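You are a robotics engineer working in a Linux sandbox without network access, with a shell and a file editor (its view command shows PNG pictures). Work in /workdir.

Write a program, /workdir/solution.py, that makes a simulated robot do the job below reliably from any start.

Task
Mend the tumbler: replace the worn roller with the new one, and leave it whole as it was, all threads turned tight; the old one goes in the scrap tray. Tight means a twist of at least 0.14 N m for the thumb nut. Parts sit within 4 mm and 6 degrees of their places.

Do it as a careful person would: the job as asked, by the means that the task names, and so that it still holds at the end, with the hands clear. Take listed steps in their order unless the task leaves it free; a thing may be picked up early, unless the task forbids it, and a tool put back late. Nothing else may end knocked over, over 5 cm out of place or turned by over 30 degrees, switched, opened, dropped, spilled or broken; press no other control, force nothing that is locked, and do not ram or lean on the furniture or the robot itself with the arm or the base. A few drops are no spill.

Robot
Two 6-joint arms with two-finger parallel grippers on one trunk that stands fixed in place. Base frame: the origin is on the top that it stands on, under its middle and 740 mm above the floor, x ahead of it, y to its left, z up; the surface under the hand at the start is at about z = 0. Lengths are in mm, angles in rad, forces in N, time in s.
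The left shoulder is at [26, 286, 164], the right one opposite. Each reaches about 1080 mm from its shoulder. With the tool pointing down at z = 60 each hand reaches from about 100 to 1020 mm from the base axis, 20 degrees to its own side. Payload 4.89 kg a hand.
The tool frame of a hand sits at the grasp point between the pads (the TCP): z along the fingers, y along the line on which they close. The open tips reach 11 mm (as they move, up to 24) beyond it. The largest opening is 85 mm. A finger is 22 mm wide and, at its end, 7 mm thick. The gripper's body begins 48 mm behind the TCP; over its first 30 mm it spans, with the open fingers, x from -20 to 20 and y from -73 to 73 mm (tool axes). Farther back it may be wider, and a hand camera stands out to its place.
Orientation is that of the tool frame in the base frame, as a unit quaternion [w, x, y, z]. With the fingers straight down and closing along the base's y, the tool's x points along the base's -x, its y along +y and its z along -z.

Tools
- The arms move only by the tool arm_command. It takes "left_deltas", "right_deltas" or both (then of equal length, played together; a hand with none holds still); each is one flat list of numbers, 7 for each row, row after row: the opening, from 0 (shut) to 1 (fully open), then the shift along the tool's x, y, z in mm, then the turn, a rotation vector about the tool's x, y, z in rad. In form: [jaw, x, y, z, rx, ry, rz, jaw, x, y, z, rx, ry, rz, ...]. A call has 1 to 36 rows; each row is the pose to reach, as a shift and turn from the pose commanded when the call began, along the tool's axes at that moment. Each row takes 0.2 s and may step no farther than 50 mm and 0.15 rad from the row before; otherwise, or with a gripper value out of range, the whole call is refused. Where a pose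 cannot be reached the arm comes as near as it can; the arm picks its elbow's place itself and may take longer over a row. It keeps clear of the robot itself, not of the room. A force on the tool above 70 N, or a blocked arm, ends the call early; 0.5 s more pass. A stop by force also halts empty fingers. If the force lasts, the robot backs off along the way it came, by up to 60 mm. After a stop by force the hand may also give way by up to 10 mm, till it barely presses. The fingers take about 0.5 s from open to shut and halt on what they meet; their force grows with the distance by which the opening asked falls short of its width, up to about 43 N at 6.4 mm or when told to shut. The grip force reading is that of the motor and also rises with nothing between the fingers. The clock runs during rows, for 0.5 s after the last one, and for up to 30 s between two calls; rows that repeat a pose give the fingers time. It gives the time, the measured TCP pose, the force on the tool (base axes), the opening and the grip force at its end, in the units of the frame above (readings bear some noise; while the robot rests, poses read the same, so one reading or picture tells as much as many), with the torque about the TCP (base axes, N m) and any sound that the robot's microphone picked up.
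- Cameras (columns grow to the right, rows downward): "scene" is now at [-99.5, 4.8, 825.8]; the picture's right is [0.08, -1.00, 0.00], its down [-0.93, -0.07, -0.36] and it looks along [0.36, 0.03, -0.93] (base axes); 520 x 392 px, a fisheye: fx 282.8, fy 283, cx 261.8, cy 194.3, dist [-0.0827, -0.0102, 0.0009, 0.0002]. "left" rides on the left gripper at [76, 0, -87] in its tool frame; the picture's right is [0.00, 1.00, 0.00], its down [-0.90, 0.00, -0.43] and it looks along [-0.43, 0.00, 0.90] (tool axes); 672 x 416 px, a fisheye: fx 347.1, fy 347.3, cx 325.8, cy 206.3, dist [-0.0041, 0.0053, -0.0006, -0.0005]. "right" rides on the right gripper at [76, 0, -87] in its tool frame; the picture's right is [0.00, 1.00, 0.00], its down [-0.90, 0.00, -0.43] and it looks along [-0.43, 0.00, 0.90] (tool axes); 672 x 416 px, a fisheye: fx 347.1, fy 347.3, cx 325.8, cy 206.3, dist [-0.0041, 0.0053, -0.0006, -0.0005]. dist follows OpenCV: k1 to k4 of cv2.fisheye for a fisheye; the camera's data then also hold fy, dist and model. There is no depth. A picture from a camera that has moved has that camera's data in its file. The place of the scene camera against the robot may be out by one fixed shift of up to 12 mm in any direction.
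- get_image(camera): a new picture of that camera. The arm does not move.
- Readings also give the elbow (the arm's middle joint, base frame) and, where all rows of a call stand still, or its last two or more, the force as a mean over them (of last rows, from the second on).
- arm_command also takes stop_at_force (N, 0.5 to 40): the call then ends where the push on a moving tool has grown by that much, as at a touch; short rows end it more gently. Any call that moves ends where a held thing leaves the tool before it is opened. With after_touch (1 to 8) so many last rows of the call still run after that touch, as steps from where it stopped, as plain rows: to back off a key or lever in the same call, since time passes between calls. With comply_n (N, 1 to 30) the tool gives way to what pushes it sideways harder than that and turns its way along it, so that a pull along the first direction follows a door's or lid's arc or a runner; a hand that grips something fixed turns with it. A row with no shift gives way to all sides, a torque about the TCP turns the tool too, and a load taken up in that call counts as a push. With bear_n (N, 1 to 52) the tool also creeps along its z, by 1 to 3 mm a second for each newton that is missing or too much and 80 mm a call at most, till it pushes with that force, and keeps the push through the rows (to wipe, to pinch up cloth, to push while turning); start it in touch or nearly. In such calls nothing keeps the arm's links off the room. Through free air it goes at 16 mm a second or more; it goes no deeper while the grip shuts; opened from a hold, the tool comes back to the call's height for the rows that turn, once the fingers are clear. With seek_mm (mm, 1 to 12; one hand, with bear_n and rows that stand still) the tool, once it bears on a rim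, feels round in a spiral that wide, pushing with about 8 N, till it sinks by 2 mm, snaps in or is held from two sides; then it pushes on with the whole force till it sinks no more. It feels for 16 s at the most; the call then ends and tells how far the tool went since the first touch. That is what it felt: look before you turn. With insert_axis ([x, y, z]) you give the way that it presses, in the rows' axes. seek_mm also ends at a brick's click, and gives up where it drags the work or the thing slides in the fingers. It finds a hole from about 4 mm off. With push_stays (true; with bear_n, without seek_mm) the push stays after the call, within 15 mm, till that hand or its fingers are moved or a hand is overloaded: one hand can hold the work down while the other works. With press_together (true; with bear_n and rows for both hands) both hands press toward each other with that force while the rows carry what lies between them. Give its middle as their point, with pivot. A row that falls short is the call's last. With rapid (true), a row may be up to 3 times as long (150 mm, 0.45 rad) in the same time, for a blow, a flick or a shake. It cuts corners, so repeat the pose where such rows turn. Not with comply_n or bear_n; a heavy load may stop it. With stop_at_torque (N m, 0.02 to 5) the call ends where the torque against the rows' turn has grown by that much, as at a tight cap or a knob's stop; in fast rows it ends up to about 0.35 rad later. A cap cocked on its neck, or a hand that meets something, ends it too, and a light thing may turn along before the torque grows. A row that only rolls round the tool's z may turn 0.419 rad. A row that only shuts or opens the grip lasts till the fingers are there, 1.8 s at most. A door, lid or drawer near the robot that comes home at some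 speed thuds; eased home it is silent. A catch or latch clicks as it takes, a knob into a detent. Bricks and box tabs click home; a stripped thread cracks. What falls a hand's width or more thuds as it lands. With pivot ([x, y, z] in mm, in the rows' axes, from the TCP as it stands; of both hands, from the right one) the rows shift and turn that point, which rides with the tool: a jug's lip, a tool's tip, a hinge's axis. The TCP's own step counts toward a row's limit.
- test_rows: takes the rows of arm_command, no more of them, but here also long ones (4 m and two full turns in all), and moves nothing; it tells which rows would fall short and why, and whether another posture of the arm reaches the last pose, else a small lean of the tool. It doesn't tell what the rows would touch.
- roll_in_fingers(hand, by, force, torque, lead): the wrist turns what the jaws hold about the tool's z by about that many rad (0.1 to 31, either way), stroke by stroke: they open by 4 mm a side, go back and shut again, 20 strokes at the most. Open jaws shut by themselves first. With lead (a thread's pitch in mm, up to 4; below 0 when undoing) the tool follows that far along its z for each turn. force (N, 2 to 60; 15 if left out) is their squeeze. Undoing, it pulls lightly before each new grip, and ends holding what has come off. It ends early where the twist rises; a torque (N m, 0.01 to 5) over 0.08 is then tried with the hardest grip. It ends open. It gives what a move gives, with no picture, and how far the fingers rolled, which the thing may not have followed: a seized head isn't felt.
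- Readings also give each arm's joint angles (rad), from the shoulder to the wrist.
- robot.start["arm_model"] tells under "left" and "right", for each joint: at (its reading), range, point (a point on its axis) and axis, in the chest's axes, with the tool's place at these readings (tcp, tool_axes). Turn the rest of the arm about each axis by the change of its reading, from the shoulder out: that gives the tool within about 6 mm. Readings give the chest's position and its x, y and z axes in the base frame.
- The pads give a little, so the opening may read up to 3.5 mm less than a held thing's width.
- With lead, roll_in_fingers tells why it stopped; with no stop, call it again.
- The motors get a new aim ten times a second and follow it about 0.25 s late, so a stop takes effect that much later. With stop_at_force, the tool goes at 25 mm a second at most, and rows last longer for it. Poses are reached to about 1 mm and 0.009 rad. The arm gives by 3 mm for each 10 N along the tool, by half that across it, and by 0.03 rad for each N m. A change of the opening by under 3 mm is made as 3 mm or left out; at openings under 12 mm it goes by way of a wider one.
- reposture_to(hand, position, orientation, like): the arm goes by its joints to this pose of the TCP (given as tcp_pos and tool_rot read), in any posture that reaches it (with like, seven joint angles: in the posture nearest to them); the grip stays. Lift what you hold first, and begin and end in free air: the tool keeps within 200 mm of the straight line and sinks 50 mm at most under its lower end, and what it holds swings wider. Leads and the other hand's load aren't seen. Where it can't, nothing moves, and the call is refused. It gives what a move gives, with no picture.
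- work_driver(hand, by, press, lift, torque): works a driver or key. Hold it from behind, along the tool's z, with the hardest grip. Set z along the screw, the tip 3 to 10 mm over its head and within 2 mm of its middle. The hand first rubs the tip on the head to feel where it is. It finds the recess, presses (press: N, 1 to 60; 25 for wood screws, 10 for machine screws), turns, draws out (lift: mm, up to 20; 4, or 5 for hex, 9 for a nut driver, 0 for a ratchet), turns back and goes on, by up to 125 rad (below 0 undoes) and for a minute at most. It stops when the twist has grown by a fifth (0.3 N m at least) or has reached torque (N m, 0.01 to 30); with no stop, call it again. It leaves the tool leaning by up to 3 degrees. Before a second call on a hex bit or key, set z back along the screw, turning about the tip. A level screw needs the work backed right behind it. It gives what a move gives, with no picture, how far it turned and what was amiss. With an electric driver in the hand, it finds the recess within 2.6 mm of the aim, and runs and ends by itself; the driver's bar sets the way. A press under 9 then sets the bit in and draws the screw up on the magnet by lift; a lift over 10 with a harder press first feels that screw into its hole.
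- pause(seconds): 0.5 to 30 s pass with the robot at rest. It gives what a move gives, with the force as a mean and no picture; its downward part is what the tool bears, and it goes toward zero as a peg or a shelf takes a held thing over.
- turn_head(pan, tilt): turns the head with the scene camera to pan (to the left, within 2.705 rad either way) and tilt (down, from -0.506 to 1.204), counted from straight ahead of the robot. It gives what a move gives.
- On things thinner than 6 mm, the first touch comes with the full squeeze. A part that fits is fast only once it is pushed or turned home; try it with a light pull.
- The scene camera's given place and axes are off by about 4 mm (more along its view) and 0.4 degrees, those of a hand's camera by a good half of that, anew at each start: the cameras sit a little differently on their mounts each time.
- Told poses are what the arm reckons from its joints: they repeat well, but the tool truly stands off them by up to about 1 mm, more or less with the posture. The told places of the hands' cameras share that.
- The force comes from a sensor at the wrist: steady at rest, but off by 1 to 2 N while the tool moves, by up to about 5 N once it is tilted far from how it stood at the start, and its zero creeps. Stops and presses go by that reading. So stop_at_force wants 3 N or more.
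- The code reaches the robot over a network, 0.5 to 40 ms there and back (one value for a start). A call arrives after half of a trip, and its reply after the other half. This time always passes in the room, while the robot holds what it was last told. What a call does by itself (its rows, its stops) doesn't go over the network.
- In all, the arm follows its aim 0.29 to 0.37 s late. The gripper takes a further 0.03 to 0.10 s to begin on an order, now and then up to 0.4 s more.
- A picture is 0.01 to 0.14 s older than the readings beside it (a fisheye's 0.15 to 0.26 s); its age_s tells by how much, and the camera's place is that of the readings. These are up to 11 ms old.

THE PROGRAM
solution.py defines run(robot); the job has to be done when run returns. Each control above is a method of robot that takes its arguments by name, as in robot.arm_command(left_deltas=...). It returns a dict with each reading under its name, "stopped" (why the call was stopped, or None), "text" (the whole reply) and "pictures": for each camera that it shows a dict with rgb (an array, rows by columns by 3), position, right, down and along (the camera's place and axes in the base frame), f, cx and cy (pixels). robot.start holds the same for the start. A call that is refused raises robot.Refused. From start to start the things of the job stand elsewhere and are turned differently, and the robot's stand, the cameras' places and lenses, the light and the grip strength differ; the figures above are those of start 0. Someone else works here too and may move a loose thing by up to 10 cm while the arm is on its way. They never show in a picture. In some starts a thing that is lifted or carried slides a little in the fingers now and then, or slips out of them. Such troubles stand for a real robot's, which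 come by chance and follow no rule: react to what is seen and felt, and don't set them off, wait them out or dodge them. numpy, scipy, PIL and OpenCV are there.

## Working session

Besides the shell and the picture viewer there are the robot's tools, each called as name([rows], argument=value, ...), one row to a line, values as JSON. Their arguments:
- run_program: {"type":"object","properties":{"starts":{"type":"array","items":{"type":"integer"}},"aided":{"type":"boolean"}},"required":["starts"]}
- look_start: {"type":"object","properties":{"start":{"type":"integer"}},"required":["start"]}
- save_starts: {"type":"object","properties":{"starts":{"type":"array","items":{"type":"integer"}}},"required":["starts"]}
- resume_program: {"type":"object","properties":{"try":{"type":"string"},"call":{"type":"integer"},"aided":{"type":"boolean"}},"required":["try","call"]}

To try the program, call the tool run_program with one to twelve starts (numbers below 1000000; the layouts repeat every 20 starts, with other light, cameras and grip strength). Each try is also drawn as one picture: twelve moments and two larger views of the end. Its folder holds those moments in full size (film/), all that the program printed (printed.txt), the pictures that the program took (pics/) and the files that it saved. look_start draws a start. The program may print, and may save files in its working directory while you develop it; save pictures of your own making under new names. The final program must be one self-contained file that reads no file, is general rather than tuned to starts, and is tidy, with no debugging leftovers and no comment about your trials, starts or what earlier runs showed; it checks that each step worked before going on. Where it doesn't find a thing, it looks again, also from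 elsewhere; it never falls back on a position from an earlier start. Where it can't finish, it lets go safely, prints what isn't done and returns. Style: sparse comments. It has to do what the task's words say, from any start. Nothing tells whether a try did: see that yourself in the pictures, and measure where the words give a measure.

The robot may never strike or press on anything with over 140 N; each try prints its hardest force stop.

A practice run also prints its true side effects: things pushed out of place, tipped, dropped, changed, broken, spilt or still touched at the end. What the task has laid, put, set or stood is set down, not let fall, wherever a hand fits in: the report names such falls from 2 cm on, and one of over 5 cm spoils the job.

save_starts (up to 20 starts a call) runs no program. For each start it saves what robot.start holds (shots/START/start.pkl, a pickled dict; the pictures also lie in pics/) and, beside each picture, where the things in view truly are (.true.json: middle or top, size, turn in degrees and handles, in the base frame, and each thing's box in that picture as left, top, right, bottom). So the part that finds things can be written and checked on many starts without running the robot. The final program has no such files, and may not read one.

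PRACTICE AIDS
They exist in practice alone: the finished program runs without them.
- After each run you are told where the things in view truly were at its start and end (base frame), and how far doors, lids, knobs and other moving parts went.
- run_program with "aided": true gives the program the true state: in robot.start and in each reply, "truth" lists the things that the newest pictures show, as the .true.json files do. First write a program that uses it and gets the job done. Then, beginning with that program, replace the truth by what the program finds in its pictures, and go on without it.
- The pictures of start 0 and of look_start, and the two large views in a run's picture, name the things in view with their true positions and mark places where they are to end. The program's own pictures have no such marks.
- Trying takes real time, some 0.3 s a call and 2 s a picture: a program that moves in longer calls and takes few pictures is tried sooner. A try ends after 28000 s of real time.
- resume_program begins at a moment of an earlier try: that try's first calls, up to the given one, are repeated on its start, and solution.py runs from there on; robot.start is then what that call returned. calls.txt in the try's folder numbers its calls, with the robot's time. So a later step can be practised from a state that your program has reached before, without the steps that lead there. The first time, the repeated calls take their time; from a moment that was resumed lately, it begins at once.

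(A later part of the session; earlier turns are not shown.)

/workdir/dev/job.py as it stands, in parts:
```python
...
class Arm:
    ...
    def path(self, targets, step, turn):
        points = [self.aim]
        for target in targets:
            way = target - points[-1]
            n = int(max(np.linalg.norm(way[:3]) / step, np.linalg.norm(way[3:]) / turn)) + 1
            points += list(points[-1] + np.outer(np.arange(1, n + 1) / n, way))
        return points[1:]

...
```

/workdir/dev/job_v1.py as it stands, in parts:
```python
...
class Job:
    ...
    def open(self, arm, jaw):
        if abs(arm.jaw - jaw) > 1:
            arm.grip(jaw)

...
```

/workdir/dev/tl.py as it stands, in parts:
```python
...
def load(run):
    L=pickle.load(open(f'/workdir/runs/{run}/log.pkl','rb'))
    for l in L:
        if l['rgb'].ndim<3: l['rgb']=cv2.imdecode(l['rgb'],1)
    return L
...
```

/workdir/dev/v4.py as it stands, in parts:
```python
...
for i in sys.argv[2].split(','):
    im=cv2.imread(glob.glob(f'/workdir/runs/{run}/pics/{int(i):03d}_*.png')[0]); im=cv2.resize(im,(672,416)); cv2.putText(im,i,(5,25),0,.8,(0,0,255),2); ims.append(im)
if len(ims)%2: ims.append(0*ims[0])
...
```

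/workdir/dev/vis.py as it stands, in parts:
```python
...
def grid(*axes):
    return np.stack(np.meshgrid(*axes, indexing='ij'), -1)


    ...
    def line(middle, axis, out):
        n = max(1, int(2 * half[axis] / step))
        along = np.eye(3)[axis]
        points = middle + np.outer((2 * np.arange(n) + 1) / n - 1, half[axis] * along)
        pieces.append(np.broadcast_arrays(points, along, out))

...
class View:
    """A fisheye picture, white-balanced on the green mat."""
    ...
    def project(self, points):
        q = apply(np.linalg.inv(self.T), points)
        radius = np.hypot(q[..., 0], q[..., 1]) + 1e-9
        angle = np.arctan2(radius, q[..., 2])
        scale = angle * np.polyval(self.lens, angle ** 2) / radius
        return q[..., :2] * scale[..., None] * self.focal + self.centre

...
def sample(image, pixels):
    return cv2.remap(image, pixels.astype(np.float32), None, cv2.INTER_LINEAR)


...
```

View /tmp/m.png

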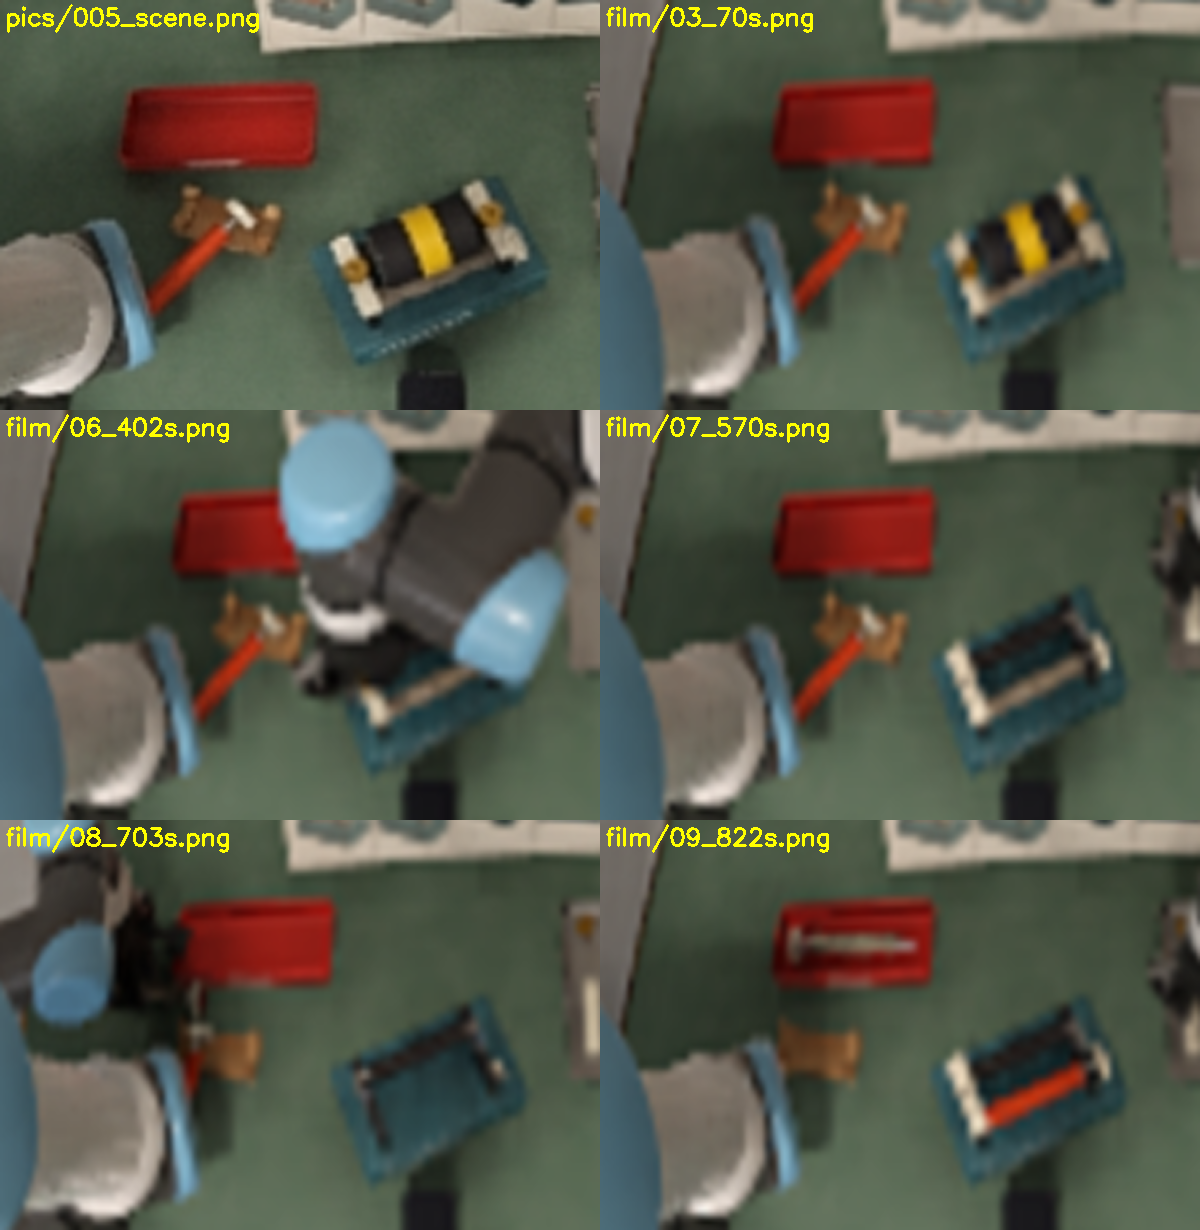

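```bash
cd /workdir; cat dev/vis.py
```

```text
"""Mend the rock tumbler: swap its worn drive roller for the new one.

Things are modelled as boxes and cylinders. They are found by matching their colours in a picture
and measured by fitting their outlines to its edges. Lengths are in mm.
"""
from collections import namedtuple
from contextlib import suppress
from dataclasses import dataclass, replace
from itertools import islice, product
from operator import itemgetter

import cv2
import numpy as np
from scipy.spatial.transform import Rotation

X, Y, UP = np.eye(3)
LEVEL = X + Y
QUARTER = np.pi / 2
first = itemgetter(0)


# ---------------------------------------------------------------- geometry

def rot(vector):
    return Rotation.from_rotvec(vector).as_matrix()


def pose(p=(0, 0, 0), R=np.eye(3)):
    T = np.eye(4)
    T[:3, :3], T[:3, 3] = R, p
    return T


def apply(T, points):
    return np.asarray(points) @ T[:3, :3].T + T[:3, 3]


def unit(v):
    return v / np.maximum(np.linalg.norm(v, axis=-1, keepdims=True), 1e-9)


def bearing(v):
    return np.arctan2(v[1], v[0])


def wrap(angle, period=2 * np.pi):
    return (angle + period / 2) % period - period / 2


def grid(*axes):
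    return np.stack(np.meshgrid(*axes, indexing='ij'), -1)


Solid = namedtuple('Solid', 'colour round T half fillet')


def box(colour, x, y, z, fillet=0):
    low, high = np.array([x, y, z], float).T
    return Solid(colour, False, pose((low + high) / 2), abs(high - low) / 2, fillet)


def rod(colour, r, x, y=0, z=0):
    T = pose([sum(x) / 2, y, z], rot(QUARTER * Y))
    return Solid(colour, True, T, np.array([r, r, abs(x[1] - x[0]) / 2]), 0)


def post(colour, r, z, x=0):
    return Solid(colour, True, pose([x, 0, sum(z) / 2]), np.array([r, r, (z[1] - z[0]) / 2]), 0)


def placed(solids, T):
    return [s._replace(T=T @ s.T) for s in solids]


def cast(solids, eye, rays):
    """Depth at which each ray meets each solid; a last row stands for the background."""
    depth = np.full((len(solids) + 1, len(rays)), 1e6)
    for k, s in enumerate(solids):
        o = (eye - s.T[:3, 3]) @ s.T[:3, :3] / s.half
        d = rays @ s.T[:3, :3] / s.half + 1e-13
        near, far = np.minimum((-1 - o) / d, (1 - o) / d), np.maximum((-1 - o) / d, (1 - o) / d)
        if s.round:
            a, b = (d[:, :2] ** 2).sum(1), d[:, :2] @ o[:2]
            root = np.sqrt(np.maximum(b * b - a * (o[:2] @ o[:2] - 1), 0))
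            near[:, 0] = near[:, 1] = (-b - root) / a
            far[:, 0] = far[:, 1] = (-b + root) / a
        near, far = near.max(1), far.min(1)
        depth[k] = np.where((near < far) & (near > 0), near, np.inf)
    return depth


def hull(solids):
    marks = np.linspace(-1, 1, 5)
    cube = grid(marks, marks, marks).reshape(-1, 3)
    cube = cube[abs(cube).max(1) == 1]
    drum = cube * np.c_[np.outer(1 / np.maximum(np.hypot(*cube.T[:2]), 1), [1, 1]), np.ones(len(cube))]
    return np.concatenate([apply(s.T, (drum if s.round else cube) * s.half) for s in solids])


def clearance(solids, points):
    """About how near a set of points comes to the solids; below 0 where it reaches into one."""
    least = np.full(points.shape[:-2], np.inf)
    for s in solids:
        q = abs(apply(np.linalg.inv(s.T), points))
        if s.round:
            q[..., 0] = q[..., 1] = np.hypot(q[..., 0], q[..., 1])
        least = np.minimum(least, (q - s.half).max(-1).min(-1))
    return least


def outline(solid, eye, step):
    """Points of a solid's silhouette and their outward normals, square to the line of sight."""
    R, half = solid.T[:3, :3], solid.half - solid.fillet
    o = (eye - solid.T[:3, 3]) @ R
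    pieces = [np.zeros((3, 0, 3))]

    def line(middle, axis, out):
        n = max(1, int(2 * half[axis] / step))
        along = np.eye(3)[axis]
        points = middle + np.outer((2 * np.arange(n) + 1) / n - 1, half[axis] * along)
        pieces.append(np.broadcast_arrays(points, along, out))

    if solid.round:
        angles = np.linspace(0, 2 * np.pi, max(12, int(8 * half[0] / step)), endpoint=False)
        ring = np.c_[np.cos(angles), np.sin(angles), 0 * angles]
        for end in (-1, 1):
            rim = ring[(ring @ o > half[0]) != (end * o[2] > half[2])]
            pieces.append((rim * half[0] + end * half[2] * UP, np.cross(UP, rim), rim + end * UP))
            if np.hypot(*o[:2]) > half[0]:
                out = rot((bearing(o) + end * np.arccos(half[0] / np.hypot(*o[:2]))) * UP) @ X
                line(out * half[0], 2, out)
    else:
        for axis in range(3):
            for signs in ((1, 1), (1, -1), (-1, 1), (-1, -1)):
                out = np.insert(signs, axis, 0)
                if (out * o > half).sum() == 1:
                    line(out * half, axis, out)
    points, tangents, out = np.concatenate(pieces, 1)
    normals = unit(np.cross(points - o, tangents))
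    normals *= np.sign((normals * out).sum(1, keepdims=True))
    return apply(solid.T, points + solid.fillet * normals), normals @ R.T


# ---------------------------------------------------------------- models

STUD_X, ROLLER_Y, DECK_Z, TRAY_FLOOR, THREAD = 62, 22, 50.5, 4, 6.9


def tumbler_model():
    """Origin on the table between the studs, x toward the gear, the idle roller at +y."""
    solids = [box('teal', (-90, 100), (-55, 55), (2, DECK_Z), 5.5),
              rod('black', 10, (-54, 54), ROLLER_Y, 70), rod('steel', 2.8, (-71, 71), ROLLER_Y, 70)]
    for x in (-STUD_X, STUD_X):
        solids += [box('black', (x - 6, x + 6), (-39.7, 39.7), (DECK_Z, 66)), post('steel', 3, (81, 101), x)]
        solids += [box('black', (x - 6, x + 6), y, (66, 81)) for y in ((-39.7, -25.6), (-18.4, 18.4), (25.6, 39.7))]
    return solids


def roller_model(colour):
    return [rod(colour, 10, (-53.8, 53.8)), rod('steel', 2.8, (-71, 71.5)), rod('white', 16, (71.5, 80.5))]


def tray_model(colour, x, y, height):
    walls = [box(colour, (s * x, s * (x - 3)), (-y, y), (0, height)) for s in (-1, 1)]
    walls += [box(colour, (-x, x), (s * y, s * (y - 3)), (0, height)) for s in (-1, 1)]
    return [box(colour, (-x, x), (-y, y), (0, TRAY_FLOOR))] + walls


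def keeper_model():
    tabs = [box('white', (x - 3, x + 3), (-8, 8), (-8, -2)) for x in (-ROLLER_Y, ROLLER_Y)]
    return [box('white', (-36.13, 36.13), (-8.13, 8.13), (-2.13, 8.13)), post('shade', 3.3, (-2.2, 8.2))] + tabs


def barrel_model():
    shell = [rod('black', 27.8, x) for x in ((-37.5, -12.2), (12.2, 37.5))]
    return shell + [rod('yellow', 28.4, (-12.2, 12.2)), rod('black', 24, (-42, 42))]


def tip_reach(gap):
    """How far the finger tips stand beyond the TCP."""
    return np.sqrt(57.5 ** 2 - (gap / 2 - 5.5) ** 2) - 33


def gripper_model(gap):
    tip, pad = tip_reach(gap), gap / 2
    solids = [box('hand', (-21, 21), (-74, 74), (-80, -47)), post('hand', 42, (-180, -80)),
              box('hand', (55, 100), (-25, 25), (-110, -72))]
    for s in (-1, 1):
        solids += [box('hand', (-12, 12), (s * pad, s * (pad + 8.5)), (tip - 40, tip + 0.5)),
                   box('hand', (-9, 9), (s * (pad + 5), s * (pad + 15)), (tip - 40, tip - 12)),
                   box('hand', (-19, 19), (s * (pad - 3), s * (pad + 26)), (tip - 75, tip - 36)),
                   box('hand', (-19, 19), (s * pad, s * min(pad + 45, 74)), (tip - 75, tip - 56))]
    return solids


@dataclass(eq=False)
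class Kind:
    model: list
    turn: float  # after which it looks the same again
    rests: list  # height of its middle and tilt, for each way it may lie
    sure: float  # support of a clear sighting
    bite: float = 0  # how far the finger tips reach past its middle
    entry: float = 0  # how far above its seat it first meets the tumbler
    ways: int = 2  # from how many sides it can be gripped
    shifts: tuple = (0,)  # and how far from its middle


UPRIGHT, ON_SIDE, UPSIDE_DOWN = np.eye(3), rot(QUARTER * X), rot(np.pi * X)
TUMBLER = Kind(tumbler_model(), 2 * np.pi, [(0, UPRIGHT)], 0.48)
PARTS_TRAY = Kind(tray_model('steel', 100, 85, 14), np.pi, [(0, UPRIGHT)], 0.48)
SCRAP_TRAY = Kind(tray_model('red', 100, 42.5, 28), np.pi, [(0, UPRIGHT)], 0.5)
BARREL = Kind(barrel_model(), np.pi, [(28, UPRIGHT)], 0.5, 10, 8)
NUT = Kind([post('brass', 10.45, (-6, 6))._replace(fillet=1)], np.pi, [(6, UPRIGHT), (10.5, ON_SIDE)],
           0.64, 4.8, 5, 12, (0, 4, -4))
KEEPER = Kind(keeper_model(), np.pi, [(8, tilt) for tilt in (UPRIGHT, ON_SIDE, ON_SIDE.T, UPSIDE_DOWN)],
              0.66, 0.4, 21, 2, (0, 14, -14, 26, -26))
NEW_ROLLER = Kind(roller_model('orange'), 2 * np.pi, [(14, UPRIGHT)], 0.55, 9.5, 15, 2, (0, 28, -28, 40, -40))
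WORN_ROLLER = replace(NEW_ROLLER, model=roller_model('tan'), rests=[(14, UPRIGHT), (32, UPRIGHT)], sure=0.45)


class Thing:
    """A model at a pose, which is kept relative to whatever carries it."""

    def __init__(self, name, kind, seat=None, spot=(0, 0)):
        self.name, self.kind, self.seat, self.spot = name, kind, seat, spot
        self.parent, self.local, self.lost = None, pose(260 * X), True

    @property
    def T(self):
        return self.local if self.parent is None else self.parent.T @ self.local

    @T.setter
    def T(self, T):
        self.local = T if self.parent is None else np.linalg.inv(self.parent.T) @ T

    @property
    def p(self):
        return self.T[:3, 3].copy()

    @property
    def yaw(self):
        return bearing(self.T[:3, 0])

    @property
    def upright(self):
        return (abs(self.T[2, 2]) if self.kind is NUT else self.T[2, 2]) > 0.7

    @property
    def perch(self):
        """Where it is set down on the tumbler: a nut stays at the top of its thread."""
        return pose((self.kind is NUT) * THREAD * UP) @ self.seat

    def attach(self, parent, lost=False):
        T = self.T
        self.parent, self.lost = parent, lost
        self.T = T

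    def solids(self):
        return placed(self.kind.model, self.T)

    def under(self, p, margin=0):
        foot = self.solids()[0]
        return not self.lost and (abs(apply(np.linalg.inv(foot.T), p)) < foot.half + margin)[:2].all()


# ---------------------------------------------------------------- vision

# Hue, saturation and value (the mat's is 1): each rises from 0 to 1 and falls again over four marks.
ANY = (-999, -998, 998, 999)
COLOURS = {'mat': ((70, 100, 155, 175), (0.05, 0.1, 0.3, 0.4), (0.1, 0.3, 8, 9)),
           'teal': ((155, 175, 205, 220), (0.12, 0.24, 0.6, 0.8), (0.05, 0.25, 8, 9)),
           'black': (ANY, (-1, 0, 0.3, 0.6), (-1, 0, 0.5, 0.9)),
           'white': (ANY, (-1, 0, 0.2, 0.35), (0.7, 1.9, 8, 9)),
           'shade': (ANY, (-1, 0, 0.5, 0.8), (-1, 0, 0.9, 1.6)),
           'steel': ((-99, -60, 50, 80), (-1, 0, 0.18, 0.28), (0.45, 0.8, 8, 9)),
           'tan': ((5, 22, 50, 75), (0.06, 0.13, 0.3, 0.42), (0.25, 0.55, 8, 9)),
           'brass': ((27, 36, 55, 70), (0.3, 0.6, 1, 2), (0.2, 0.5, 8, 9)),
           'yellow': ((36, 44, 70, 90), (0.2, 0.45, 1, 2), (0.6, 1, 8, 9)),
           'orange': ((7, 11, 19, 26), (0.3, 0.55, 1, 2), (0.3, 0.6, 8, 9)),
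           'red': ((-15, -5, 7, 11), (0.3, 0.55, 1, 2), (0.1, 0.3, 8, 9))}


class View:
    """A fisheye picture, white-balanced on the green mat."""

    def __init__(self, picture, mount=np.eye(4), blockers=()):
        axes = np.array([picture['right'], picture['down'], picture['along']]).T
        self.told, self.mount, self.blockers = pose(picture['position'], axes), mount, list(blockers)
        self.focal, self.centre = np.array([picture['f'], picture['fy']]), np.array([picture['cx'], picture['cy']])
        self.lens = [*picture['dist'][::-1], 1]
        image = cv2.GaussianBlur(picture['rgb'].astype(np.float32), (0, 0), 0.7) + 1
        pixels = image[::3, ::3].reshape(-1, 3)
        r, g, b = pixels.T
        mat = pixels[(g * g > 1.17 * r * b) & (g > 1.03 * b) & (g > 0.95 * r) & (g > 40)]
        level = np.median(mat / mat[:, 1:2], 0) * np.median(mat[:, 1]) if len(mat) > 300 else [105, 125, 110]
        image = (image / level * [0.84, 1, 0.88]).astype(np.float32)
        self.tones, self.hsv = np.sqrt(image), cv2.cvtColor(image, cv2.COLOR_RGB2HSV)
        self.hsv[..., 0] = (self.hsv[..., 0] + 60) % 360 - 60
        self.maps = {}

    @property
    def T(self):
        return self.told @ self.mount

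    def likeness(self, colour):
        if colour not in self.maps:
            ramps = [np.interp(self.hsv[..., k], marks, [0, 1, 1, 0]) for k, marks in enumerate(COLOURS[colour])]
            ramps[0] = np.maximum(ramps[0], np.interp(self.hsv[..., 1], [0.06, 0.1], [1, 0]))
            self.maps[colour] = np.prod(ramps, 0).astype(np.float32)
        return self.maps[colour]

    def project(self, points):
        q = apply(np.linalg.inv(self.T), points)
        radius = np.hypot(q[..., 0], q[..., 1]) + 1e-9
        angle = np.arctan2(radius, q[..., 2])
        scale = angle * np.polyval(self.lens, angle ** 2) / radius
        return q[..., :2] * scale[..., None] * self.focal + self.centre

    def shows(self, pixels, margin=5):
        return ((pixels > margin) & (pixels < np.array(self.hsv.shape[1::-1]) - margin)).all(-1)


def sample(image, pixels):
    return cv2.remap(image, pixels.astype(np.float32), None, cv2.INTER_LINEAR)


def grain(image, soft):
    """Edge strength and direction as two channels that are the same for a rising and a falling edge."""
    slope = np.atleast_3d(cv2.Sobel(image, -1, 1, 0) + 1j * cv2.Sobel(image, -1, 0, 1))
    square = (slope ** 2).sum(2)
    square /= abs(square) + soft ** 2
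    return np.dstack([square.real, square.imag]).astype(np.float32)


def search(view, solids, centre, radius, yaws):
    """Yields, best first, level shifts and turns at which solids, given at their height, match the view."""
    size = max(np.linalg.norm(s.T[:2, 3]) + np.linalg.norm(s.half) for s in solids)
    cell = np.clip(size / 25, 1.5, 4)
    n, m = int(size / cell) + 6, int((radius + size) / cell) + 6
    spots = cell * grid(np.arange(-n, n + 1), np.arange(-n, n + 1), [0])[:, :, 0]
    depth = cast(solids, 1e4 * UP, unit(spots.reshape(-1, 3) - 1e4 * UP))
    colours = np.array([s.colour for s in solids] + [''])[depth.argmin(0)].reshape(spots.shape[:2])
    heights = 1e4 - depth.min(0).reshape(colours.shape)
    ground = cell * grid(np.arange(-m, m + 1), np.arange(-m, m + 1), [0])[:, :, 0] + centre * LEVEL
    scores, total = np.zeros((len(yaws), *ground.shape[:2]), np.float32), 0
    for colour in sorted(set(colours.ravel()) - {''}):
        mask = (colours == colour).astype(np.float32)
        weight = np.sqrt(mask.sum()) * (0.4 if colour in ('black', 'shade', 'steel') else 1)
        pixels = view.project(ground + np.median(heights[mask > cv2.erode(mask, None)]) * UP)
        plan, edges = sample(view.likeness(colour), pixels), grain(sample(view.tones, pixels), 0.3)
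        ring = cv2.dilate(mask, np.ones((11, 11))) - cv2.dilate(mask, None)
        kernel, total = np.dstack([mask / mask.sum() - ring / ring.sum(), mask]), total + weight
        for score, yaw in zip(scores, yaws):
            turned = cv2.warpAffine(kernel, cv2.getRotationMatrix2D((n, n), np.degrees(yaw), 1), mask.shape)
            border = grain(turned[..., 1].copy(), 2)
            border /= np.linalg.norm(border, axis=2).sum()
            score += weight * cv2.filter2D(plan, -1, turned[..., 0])
            score += weight * sum(cv2.filter2D(edges[..., k], -1, border[..., k]) for k in (0, 1))
    best = scores.max(0) / total * (np.linalg.norm(ground - centre * LEVEL, axis=-1) < radius)
    while best.max() > 0.3:
        i, j = np.unravel_index(best.argmax(), best.shape)
        yield pose(ground[i, j], rot(yaws[scores[:, i, j].argmax()] * UP))
        best[np.linalg.norm(ground - ground[i, j], axis=-1) < max(12, size / 2)] = 0


def visible_edges(view, solids, others):
    """Silhouette points that the view should show, their normals and their solids' numbers."""
    eye, scene = view.T[:3, 3], solids + others + view.blockers
    step = 4 * np.linalg.norm(solids[0].T[:3, 3] - eye) / view.focal[0]
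    lines = [outline(s, eye, step) for s in solids]
    points, normals = (np.concatenate(part) for part in zip(*lines))
    owner = np.repeat(np.arange(len(solids)), [len(line[0]) for line in lines])
    colours = np.array([s.colour for s in scene] + [''])
    inside = cast(scene, eye, unit(points - 0.6 * normals - eye)).argmin(0)
    beyond = cast(scene, eye, unit(points + 0.6 * normals - eye))
    beyond[owner, np.arange(len(owner))] = np.inf
    outside = colours[beyond.argmin(0)]
    distinct = (outside != colours[owner]) | (outside == 'white')
    keep = (inside == owner) & distinct & (outside != 'hand') & view.shows(view.project(points))
    return points[keep], normals[keep], owner[keep], owner


def edge_peaks(view, points, steps, colours, width):
    """Places (in steps of a pixel) and strengths of the edges across each silhouette point."""
    offsets = np.arange(-2 * width - 5, 2 * width + 6) / 2
    start = view.project(points)
    pixels = start[:, None] + offsets[:, None] * (view.project(points + steps) - start)[:, None]
    tones, like = sample(view.tones, pixels), np.zeros(pixels.shape[:2])
    for colour in set(colours):
        like[colours == colour] = sample(view.likeness(colour), pixels[colours == colour])
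    slope = np.linalg.norm(tones[:, 4:] - tones[:, :-4], axis=-1)
    before, here, after = slope[:, 2:-4], slope[:, 3:-3], slope[:, 4:-2]
    peak = (here > before) & (here >= after)
    places = offsets[5:-5] + peak * 0.25 * (after - before) / np.maximum(2 * here - before - after, 1e-6)
    return places, peak * here ** 2 / (here ** 2 + 0.08 ** 2), like[:, :-10], like[:, 10:]


def slack(x, y, z, roll, pitch, yaw):
    return np.r_[x, y, z, np.radians([roll, pitch, yaw])]


def fit(views, slacks, things, span, calibrate=False):
    """Fit poses to the edges in the views, starting up to about `span` off; returns each one's support.

    `slacks` gives for each thing to be fitted how far it may shift and turn, along level axes that
    follow its yaw. What rides on a thing moves with it. The other `things` only hide edges.
    """
    bodies = list(slacks)
    members = [[b] + [t for t in things if t.parent is b and t not in slacks] for b in bodies]
    others = [s for t in things if not any(t in group for group in members) for s in t.solids()]
    starts, mount = [b.T for b in bodies], views[0].mount
    frames = [rot(b.yaw * UP) for b in bodies]
    sigma = np.concatenate([slacks[b] for b in bodies] + [np.repeat([2.5, 0.005], 3) * calibrate])
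    x = np.zeros(len(sigma))
    for window in [w for w in span * 0.55 ** np.arange(6) if w > 1.2] + [1, 0.5]:
        groups = [[s for t in group for s in t.solids()] for group in members]
        solids, body_of = sum(groups, []), np.repeat(np.arange(len(bodies)), [len(g) for g in groups])
        scale = max(view.focal[0] / np.linalg.norm(bodies[0].p - view.T[:3, 3]) for view in views)
        width = max(3, int(np.ceil(window * scale)))
        data, whole = [], []
        for view in views:
            points, normals, owner, every = visible_edges(view, solids, others)
            whole.extend(body_of[every])
            if not len(points):
                continue
            eye, axes, body = view.T[:3, 3], view.T[:3, :3], body_of[owner]
            pixel = np.linalg.norm(points - eye, axis=1, keepdims=True) / view.focal[0]
            J = np.zeros((len(points), len(bodies) + 1, 6))
            J[:, -1] = -np.c_[normals @ axes, np.cross(points - eye, normals) @ axes]
            for k, (b, F) in enumerate(zip(bodies, frames)):
                J[body == k, k] = np.c_[normals @ F, np.cross(points - b.p, normals) @ F][body == k]
            colours = np.array([s.colour for s in solids])[owner]
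            data.append((J.reshape(len(points), -1) * sigma / pixel, body,
                         *edge_peaks(view, points, pixel * normals, colours, width + 2)))
        if not data:
            return [0] * len(bodies)
        J, body, places, sharp, inner, outer = (np.concatenate(part) for part in zip(*data))
        strength, move = sharp * (0.2 + inner) * (1.2 - outer), np.zeros(len(x))
        for spread in width * np.array([0.6, 0.5, 0.4, 0.35, 0.3, 0.25, 0.25]):
            pull = strength * np.exp(-0.5 * ((places - (J @ move)[:, None]) / spread) ** 2)
            mass = pull.sum(1) + 1e-9
            weight = 0.25 * mass / (mass + 0.15) / spread ** 2
            target = (pull * places).sum(1) / mass
            move = np.linalg.solve(J.T @ (J * weight[:, None]) + np.eye(len(x)), J.T @ (weight * target) - x)
        x += move
        twists = (x * sigma).reshape(-1, 2, 3)
        for b, T, F, (shift, turn) in zip(bodies, starts, frames, twists):
            b.T = pose(T[:3, 3] + F @ shift, rot(F @ turn) @ T[:3, :3])
        for view in views:
            view.mount = mount @ pose(twists[-1, 0], rot(twists[-1, 1]))
    near = np.exp(-0.5 * (places - (J @ move)[:, None]) ** 2)
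    support = (sharp * near * (0.3 + 0.7 * inner)).max(1)
    return [support[body == k].sum() / max((body == k).sum(), whole.count(k) / 4, 1) for k in range(len(bodies))]
```

```bash
cd /workdir; cat runs/029_start102/pics/185_left.json; echo; ls dev; cat dev/mk.sh; cat dev/dbg.py; ls shots | head -50
```

```text
{"position": [224.3, 178.3, 277.6], "right": [0.4823, 0.876, -0.007], "down": [0.7928, -0.4331, 0.4288], "along": [0.3726, -0.2125, -0.9033], "f": 347.1, "cx": 325.8, "cy": 206.3, "fy": 347.3, "dist": [-0.0041, 0.0053, -0.0006, -0.0005], "model": "fisheye", "age_s": 0.198}
arm0.py
base.py
col.pkl
col.py
col2.py
col3.py
dbg.py
dims.py
dims2.pkl
dims2.py
ex1.py
ex2.py
ex3.py
ex4.py
ex5.py
ex6.py
ex7.py
final_018.py
final_029.py
geo0.py
job.py
job_v1.py
job_v2.py
job_v3.py
job_v4.py
job_v5.py
mk.sh
mont.py
mounts.pkl
probe1.py
short.sh
t1.py
t10.py
t11.py
t12.py
t13.py
t14.py
t15.py
t16.py
t17.py
t18.py
t19.py
t2.py
t20.py
t21.py
t22.py
t23.py
t24.py
t25.py
t26.py
t27.py
t28.py
t29.py
t3.py
t4.py
t5.py
t6.py
t7.py
t8.py
t9.py
tl.py
tv.py
v1.py
v2.py
v3.py
v4.py
v5.py
vis.py
vis_v1.py
vis_v2.py
vis_v3.py
vis_v4.py
vis_v5.py
wall.py
cd /workdir/dev; if [ "$1" = final ]; then cat vis.py job.py > ../solution.py; else (cat vis.py job.py; echo; echo "$1"; cat dbg.py) > ../solution.py; fi; python -c "import sys; sys.path.insert(0,'..'); import solution" && wc -l ../solution.py; awk 'length>120{print FILENAME": "FNR" long"}' vis.py job.py


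# ======== development hooks
import sys, pickle, time, traceback, random
np.set_printoptions(suppress=True, linewidth=250, precision=1)
LOG, CUR, STATE = [], {}, {}
DROP = globals().get('DROP_RATE', 0)
def _hook(cls, name, before=None, after=None):
    f = getattr(cls, name)
    def g(self, *a, **k):
        if before: before(self, *a, **k)
        r = f(self, *a, **k)
        if after: after(r, self, *a, **k)
        return r
    g.__name__ = name
    setattr(cls, name, g)
_TN = {'tumbler': 'rock tumbler base', 'barrel': 'tumbler barrel', 'keeper': 'bearing keeper', 'parts tray': 'steel parts tray'}
def _err(t):
    c = [x for x in CUR.get('truth') or [] if x['name'] == _TN.get(t.name, t.name) and 'centre' in x]
    if not c: return ''
    p = apply(t.T, [5, 0, 51] if t.name == 'tumbler' else [5, 0, 0] if 'roller' in t.name else [0, 0, 7] if t.name == 'parts tray' else [0, 0, 14] if 'tray' in t.name else [0, 0, 0])
    x = min(c, key=lambda x: np.linalg.norm(x['centre'] - p))
    dy = np.degrees(wrap(t.yaw - np.radians(x['yaw'] + 90 * (t.name in ('keeper', 'parts tray'))), t.kind.turn))
    return 'err %s %.0f tilt %.0f/%s' % (p - x['centre'], 0 if t.kind is NUT else dy, np.degrees(np.arccos(np.clip(t.T[2, 2], -1, 1))), x.get('tilt'))
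def _read(r, self, reply):
    CUR['t'] = reply['t']
    lines = [l[:150] for l in reply['text'].split('\n') if l and not l.startswith(('left_', 'right_', 'chest', 'head', 't:', 'stopped', 'truth', 'Picture', 'picture')) and 'joints allow' not in l]
    if reply.get('stopped') or (lines and not reply.get('pictures')):
        print('   %.0f %s %s f %s gap %.1f | %s %s' % (reply['t'], self.name[0], self.T[:3, 3], np.array(reply[self.name + '_ft_force']), self.gap, (reply['stopped'] or '')[:60].replace('stopped in ', '').replace('the force on the tool changed by as much as', 'F').replace(' hand)', ')'), lines or ''))
_hook(Arm, 'read', after=_read)
def _look(view, self):
    r = CUR['img']; CUR['truth'] = r.get('truth'); job = STATE['job']
    LOG.append(dict(r['pictures'][self.name], rgb=cv2.imencode('.webp', r['pictures'][self.name]['rgb'], [cv2.IMWRITE_WEBP_QUALITY, 97])[1], hand=self.name, p=self.T[:3, 3], R=self.T[:3, :3], gap=self.gap, truth=r.get('truth'), mount=view.mount, tag=CUR.get('tag'), t=CUR['t'],
                    world=[(t.local, getattr(t.parent, 'name', None), t.lost) for t in job.fixtures + job.parts]))
_hook(Arm, 'look', after=_look)
_fit = fit
def fit(views, slacks, *a, **k):
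    r = _fit(views, slacks, *a, **k); CUR.setdefault('q', []).append(round(float(r[0]), 2)); return r
def _q():
    q = CUR.pop('q', []); return q if len(q) < 6 else q[:2] + ['..', len(q), max(q)]
def _sight(r, self, view, thing, *a, **k):
    print('  %.0f #%d sight %s %s q %s %s %s' % (CUR['t'], len(LOG) - 1, thing.name, bool(r), _q(), thing.local[:3, 3], _err(thing)))
_hook(Job, 'sight', after=_sight)
_hook(Job, 'refine', after=lambda r, s, v, t, *a: t.parent in s.arms and print('  hold', t.name, _q(), t.local[:3, 3], 'pitch %.1f' % np.degrees(t.parent.level()), _err(t)))
_hook(Job, 'approach', after=lambda a, s, t, *o: print('  #%d around' % (len(LOG) - 1), t.name, a.name, _q(), 'yaw %.2f' % a.aim[3], np.array(a.grasp), _err(t)))
_hook(Job, 'hindrance', after=lambda r, s, t: r and print('  hindrance', r.name))
_hook(Job, 'take', after=lambda a, s, t, **o: print('  took', t.local[:3, 3], 'gap', a.gap))
_hook(Job, 'calibrate', after=lambda r, s, a: print('calibrated', a.name, _q(), a.mount[:3, 3], _err(s.tumbler)))
def _next(r, s):
    if r: CUR['tag'] = r[0][0].__name__ + ' ' + r[0][1].name; print('%.0f == %s' % (CUR['t'], CUR['tag']))
_hook(Job, 'steps_left', after=_next)
_hook(Job, 'release', before=lambda s, a, parent: print('  release at', (np.linalg.inv(parent.T) @ a.load.T)[:3, 3] if parent else a.load.p))
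def _go(self, *targets, **o):
    if o.get('stop_at_force') == 4 and self.load: CUR['goal'] = targets[-1] + 3 * RISE
    if o.get('rapid') and self.load and np.linalg.norm(targets[-1][:2] - self.aim[:2]) > 40 and not self.grasp.tips and self.load.upright and DROPS.get(CUR['tag'], 0) > 0 and CUR.get('skip') is not self.load and RNG.random() < DROP:
        DROPS[CUR['tag']] -= 1
        pts = self.path(targets, 35, 0.3)[:30]; k = RNG.randrange(len(pts)); pts = pts[:k + 3]
        rows = self.rows(pts); v = rows[self.name + '_deltas']
        for i in range(k, len(pts)): v[7 * i] = min(1, (self.grasp.width + 12) / 85)
        print('INJECTED drop', self.load.name, pts[k]); CUR['drops'] = CUR.get('drops', 0) + 1
        self.read(self.robot.arm_command(**rows, rapid=True)); self.aim = self.measured(); self.jaw = self.grasp.width + 12
        self.load.attach(None, lost=True); self.load = None
        raise Setback('injected drop')
def _went(r, self, *targets, **o):
    if 'goal' in CUR and self.load and 'bear_n' in o: print('  bear', 'seek' if 'seek_mm' in o else '', (self.measured() - CUR['goal']) * [1, 1, 1, 57, 57, 57])
_hook(Arm, 'go', before=_go, after=_went)
DROPS = globals().get('DROPS', {})
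_init, _run = Job.__init__, run
def _job(self, robot): STATE['job'] = self; _init(self, robot)
Job.__init__ = _job
def run(robot):
    global RNG
    RNG = random.Random(str(robot.start['left_tcp_pos']) + str(robot.start['pictures']['scene']['rgb'].sum()) + globals().get('SEED', ''))
    if 'PLAN' in globals(): DROPS.update(PLAN(RNG))
    out = sys.stdout; sys.stdout = open('out.txt', 'w', buffering=1)
    class Spy:
        def __getattr__(self, n): return getattr(robot, n)
        def get_image(self, **k):
            CUR['img'] = r = robot.get_image(**k); return r
    try:
        CUR['t'] = 0; _run(Spy())
    except Exception:
        traceback.print_exc(file=sys.stdout); print('CRASH', file=out)
    finally:
        pickle.dump(LOG, open('log.pkl', 'wb'))
        sys.stdout = out
        print(*[l[:70] for l in open('out.txt').read().split('\n') if l.startswith(('Stopped', 'The tumbler', 'remove', 'install', 'tighten', 'locate', 'calibrate '))][-2:], sep='; ')
0
1
10
11
12
13
14
15
16
17
18
19
2
3
4
5
6
7
8
9
```

```bash
cd /workdir; cat > dev/plan.py <<'E'
import sys,json,glob,cv2,numpy as np
sys.path.insert(0,'/workdir/dev')
from vis import *
run=sys.argv[1]; z=float(sys.argv[3]) if len(sys.argv)>3 else 6
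ims=[]
for i in sys.argv[2].split(','):
    f=glob.glob(f'/workdir/runs/{run}/pics/{int(i):03d}_*.png')[0]
    p=json.load(open(f[:-3]+'json')); im=cv2.imread(f); p['rgb']=im[...,::-1]
    v=View(p)
    g=grid(np.arange(420,100,-.67),np.arange(420,-20,-.67),[z])[:,:,0]
    o=sample(im,v.project(g))
    for x in range(150,420,50): cv2.line(o,(0,int((420-x)/.67)),(999,int((420-x)/.67)),(255,255,0),1); cv2.putText(o,str(x),(2,int((420-x)/.67)-2),0,.4,(255,255,0))
    for y in range(0,420,50): cv2.line(o,(int((420-y)/.67),0),(int((420-y)/.67),999),(255,255,0),1); cv2.putText(o,str(y),(int((420-y)/.67)+2,470),0,.4,(255,255,0))
    cv2.putText(o,i,(5,25),0,.8,(0,255,255),2); ims.append(o)
if len(ims)%2: ims.append(0*ims[0])
cv2.imwrite('/tmp/m.png',np.vstack([np.hstack(ims[k:k+2]) for k in range(0,len(ims),2)]))
E
python3 dev/plan.py 029_start102 040,185,199,220
```

```text
(no output)
```

View /tmp/m.png

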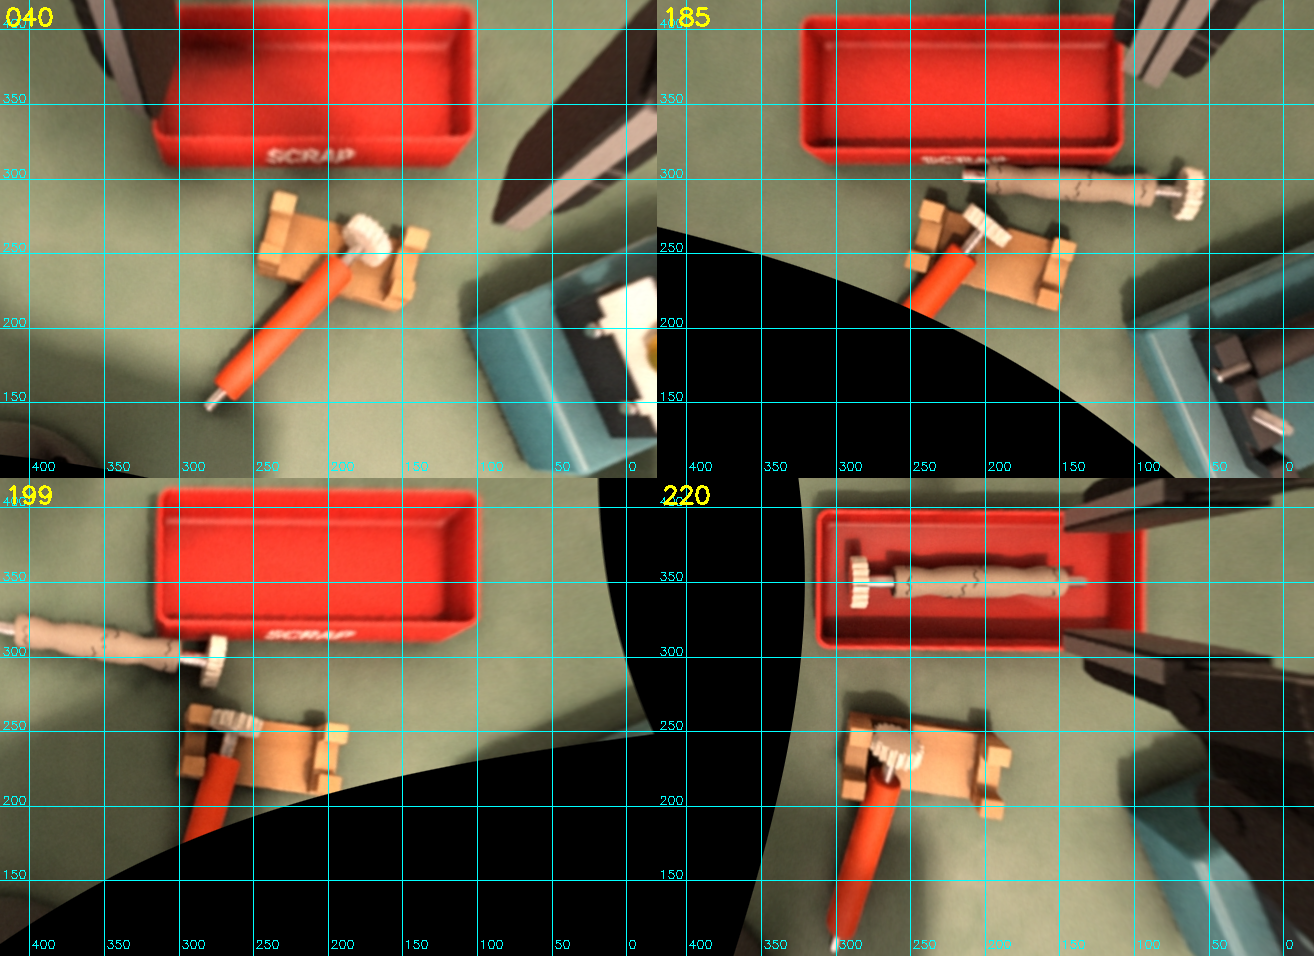

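```bash
cd /workdir; python3 - <<'E'
import sys,json,glob,cv2,numpy as np,re
sys.path.insert(0,'/workdir/dev')
from vis import *
best={}
for r in sorted(glob.glob('runs/*')):
    s=int(r.split('start')[1])%20
    f=[x for x in sorted(glob.glob(r+'/pics/*_scene.png')) if '000_' not in x]
    if f: best[s]=f[0]
ims=[]
for s in sorted(best):
    f=best[s]; p=json.load(open(f[:-3]+'json')); im=cv2.imread(f); p['rgb']=im[...,::-1]
    v=View(p); g=grid(np.arange(450,50,-2.),np.arange(400,-400,-2.5),[10])[:,:,0]
    g=grid(np.arange(450,50,-2.2),np.arange(380,-380,-2.2),[10])[:,:,0]
    o=sample(im,v.project(g)); cv2.putText(o,str(s),(5,20),0,.7,(0,255,255),2); ims.append(o)
print(len(ims))
while len(ims)%4: ims.append(0*ims[0])
cv2.imwrite('/tmp/m.png',np.vstack([np.hstack(ims[k:k+4]) for k in range(0,len(ims),4)]))
E
cat dev/wall.py | head -60; grep -l sweep runs/02[5-8]*/out.txt 2>/dev/null | head; grep -h "INJECTED.*roller" runs/*/out.txt | wc -l
```

```text
20


# ======== wall scenario
_lay = Job.lay
def _walled(self, arm):
    part = arm.load
    if part.name not in WALL: return _lay(self, arm)
    WALL.remove(part.name)
    foot = self.tumbler.solids()[0]
    for _ in range(300):
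        k, s = RNG.choice([0, 1, 1]), RNG.choice([-1, 1])
        out, ahead = s * foot.T[:3, k], foot.T[:3, 1 - k]
        r = {'barrel': 28, 'keeper': 8, 'thumb nut': 10.5}.get(part.name, 16)
        at = foot.T[:3, 3] * LEVEL + foot.half[k] * out + RNG.uniform(-.6, .6) * foot.half[1 - k] * ahead
        yaw = bearing(ahead) + RNG.choice([0, np.pi])
        hand = arm.carrying(at + (r + 45) * out + part.kind.rests[0][0] * UP, yaw, arm.level())
        side = RNG.choice([-1, 1])
        a = raised(arm.stance(at + (2 * r + 70) * out + 5 * UP, bearing(side * out), 0, .3 * side), 29.5 + 15 * (r > 20)); b = a - stance(62 * out, 0)
        pts = np.r_[hull(placed(gripper_model(opening(arm.grasp)), tool_pose(hand))), hull(placed(gripper_model(0), tool_pose(a))), hull(placed(part.kind.model, tool_pose(hand) @ part.local))]
        if clearance(self.standing(self.tumbler), pts) > 4 and not self.floor(hand[:3]) and not self.floor(a[:3]) and max(arm.strain(h[:3], tool_pose(h)[:3, :3]) for h in (hand, a, b)) < 5 and self.reaches(arm, hand, a, b): break
    else:
        print('no wall spot'); return _lay(self, arm)
    print('INJECTED wall', part.name, k, s, at)
    self.travel(arm, hand); arm.feel(hand + 8 * RISE); arm.feel(hand - 5 * RISE, step=1.2, force=3.5); self.release(arm, None)
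    self.travel(arm, a); arm.grip(0 if part.kind is NUT else 25); arm.feel(a); arm.feel(b, step=2, force=7); arm.go(raised(arm.aim, self.height(arm)), step=15); arm.grip(85)
    part.lost = True
    raise Setback('put at the wall')
Job.lay = _walled
_sl = Job.steps_left
def _short(self):
    r = _sl(self)
    loose = [p for p in self.parts[:-1] if p.parent is None and not self.floor(p.p) and not p.lost]
    if loose and r and r[0][0].__name__ != 'locate' and not any(a.load for a in self.arms): return [(self.remove, loose[0])]
    return [] if r and r[0][0].__name__ == 'install' else r
Job.steps_left = _short
_hook(Job, 'sweep', before=lambda s, p, f: print('  SWEEP', p.name, p.p))
runs/025_start0/out.txt
runs/025_start12/out.txt
runs/025_start15/out.txt
runs/025_start3/out.txt
32
```

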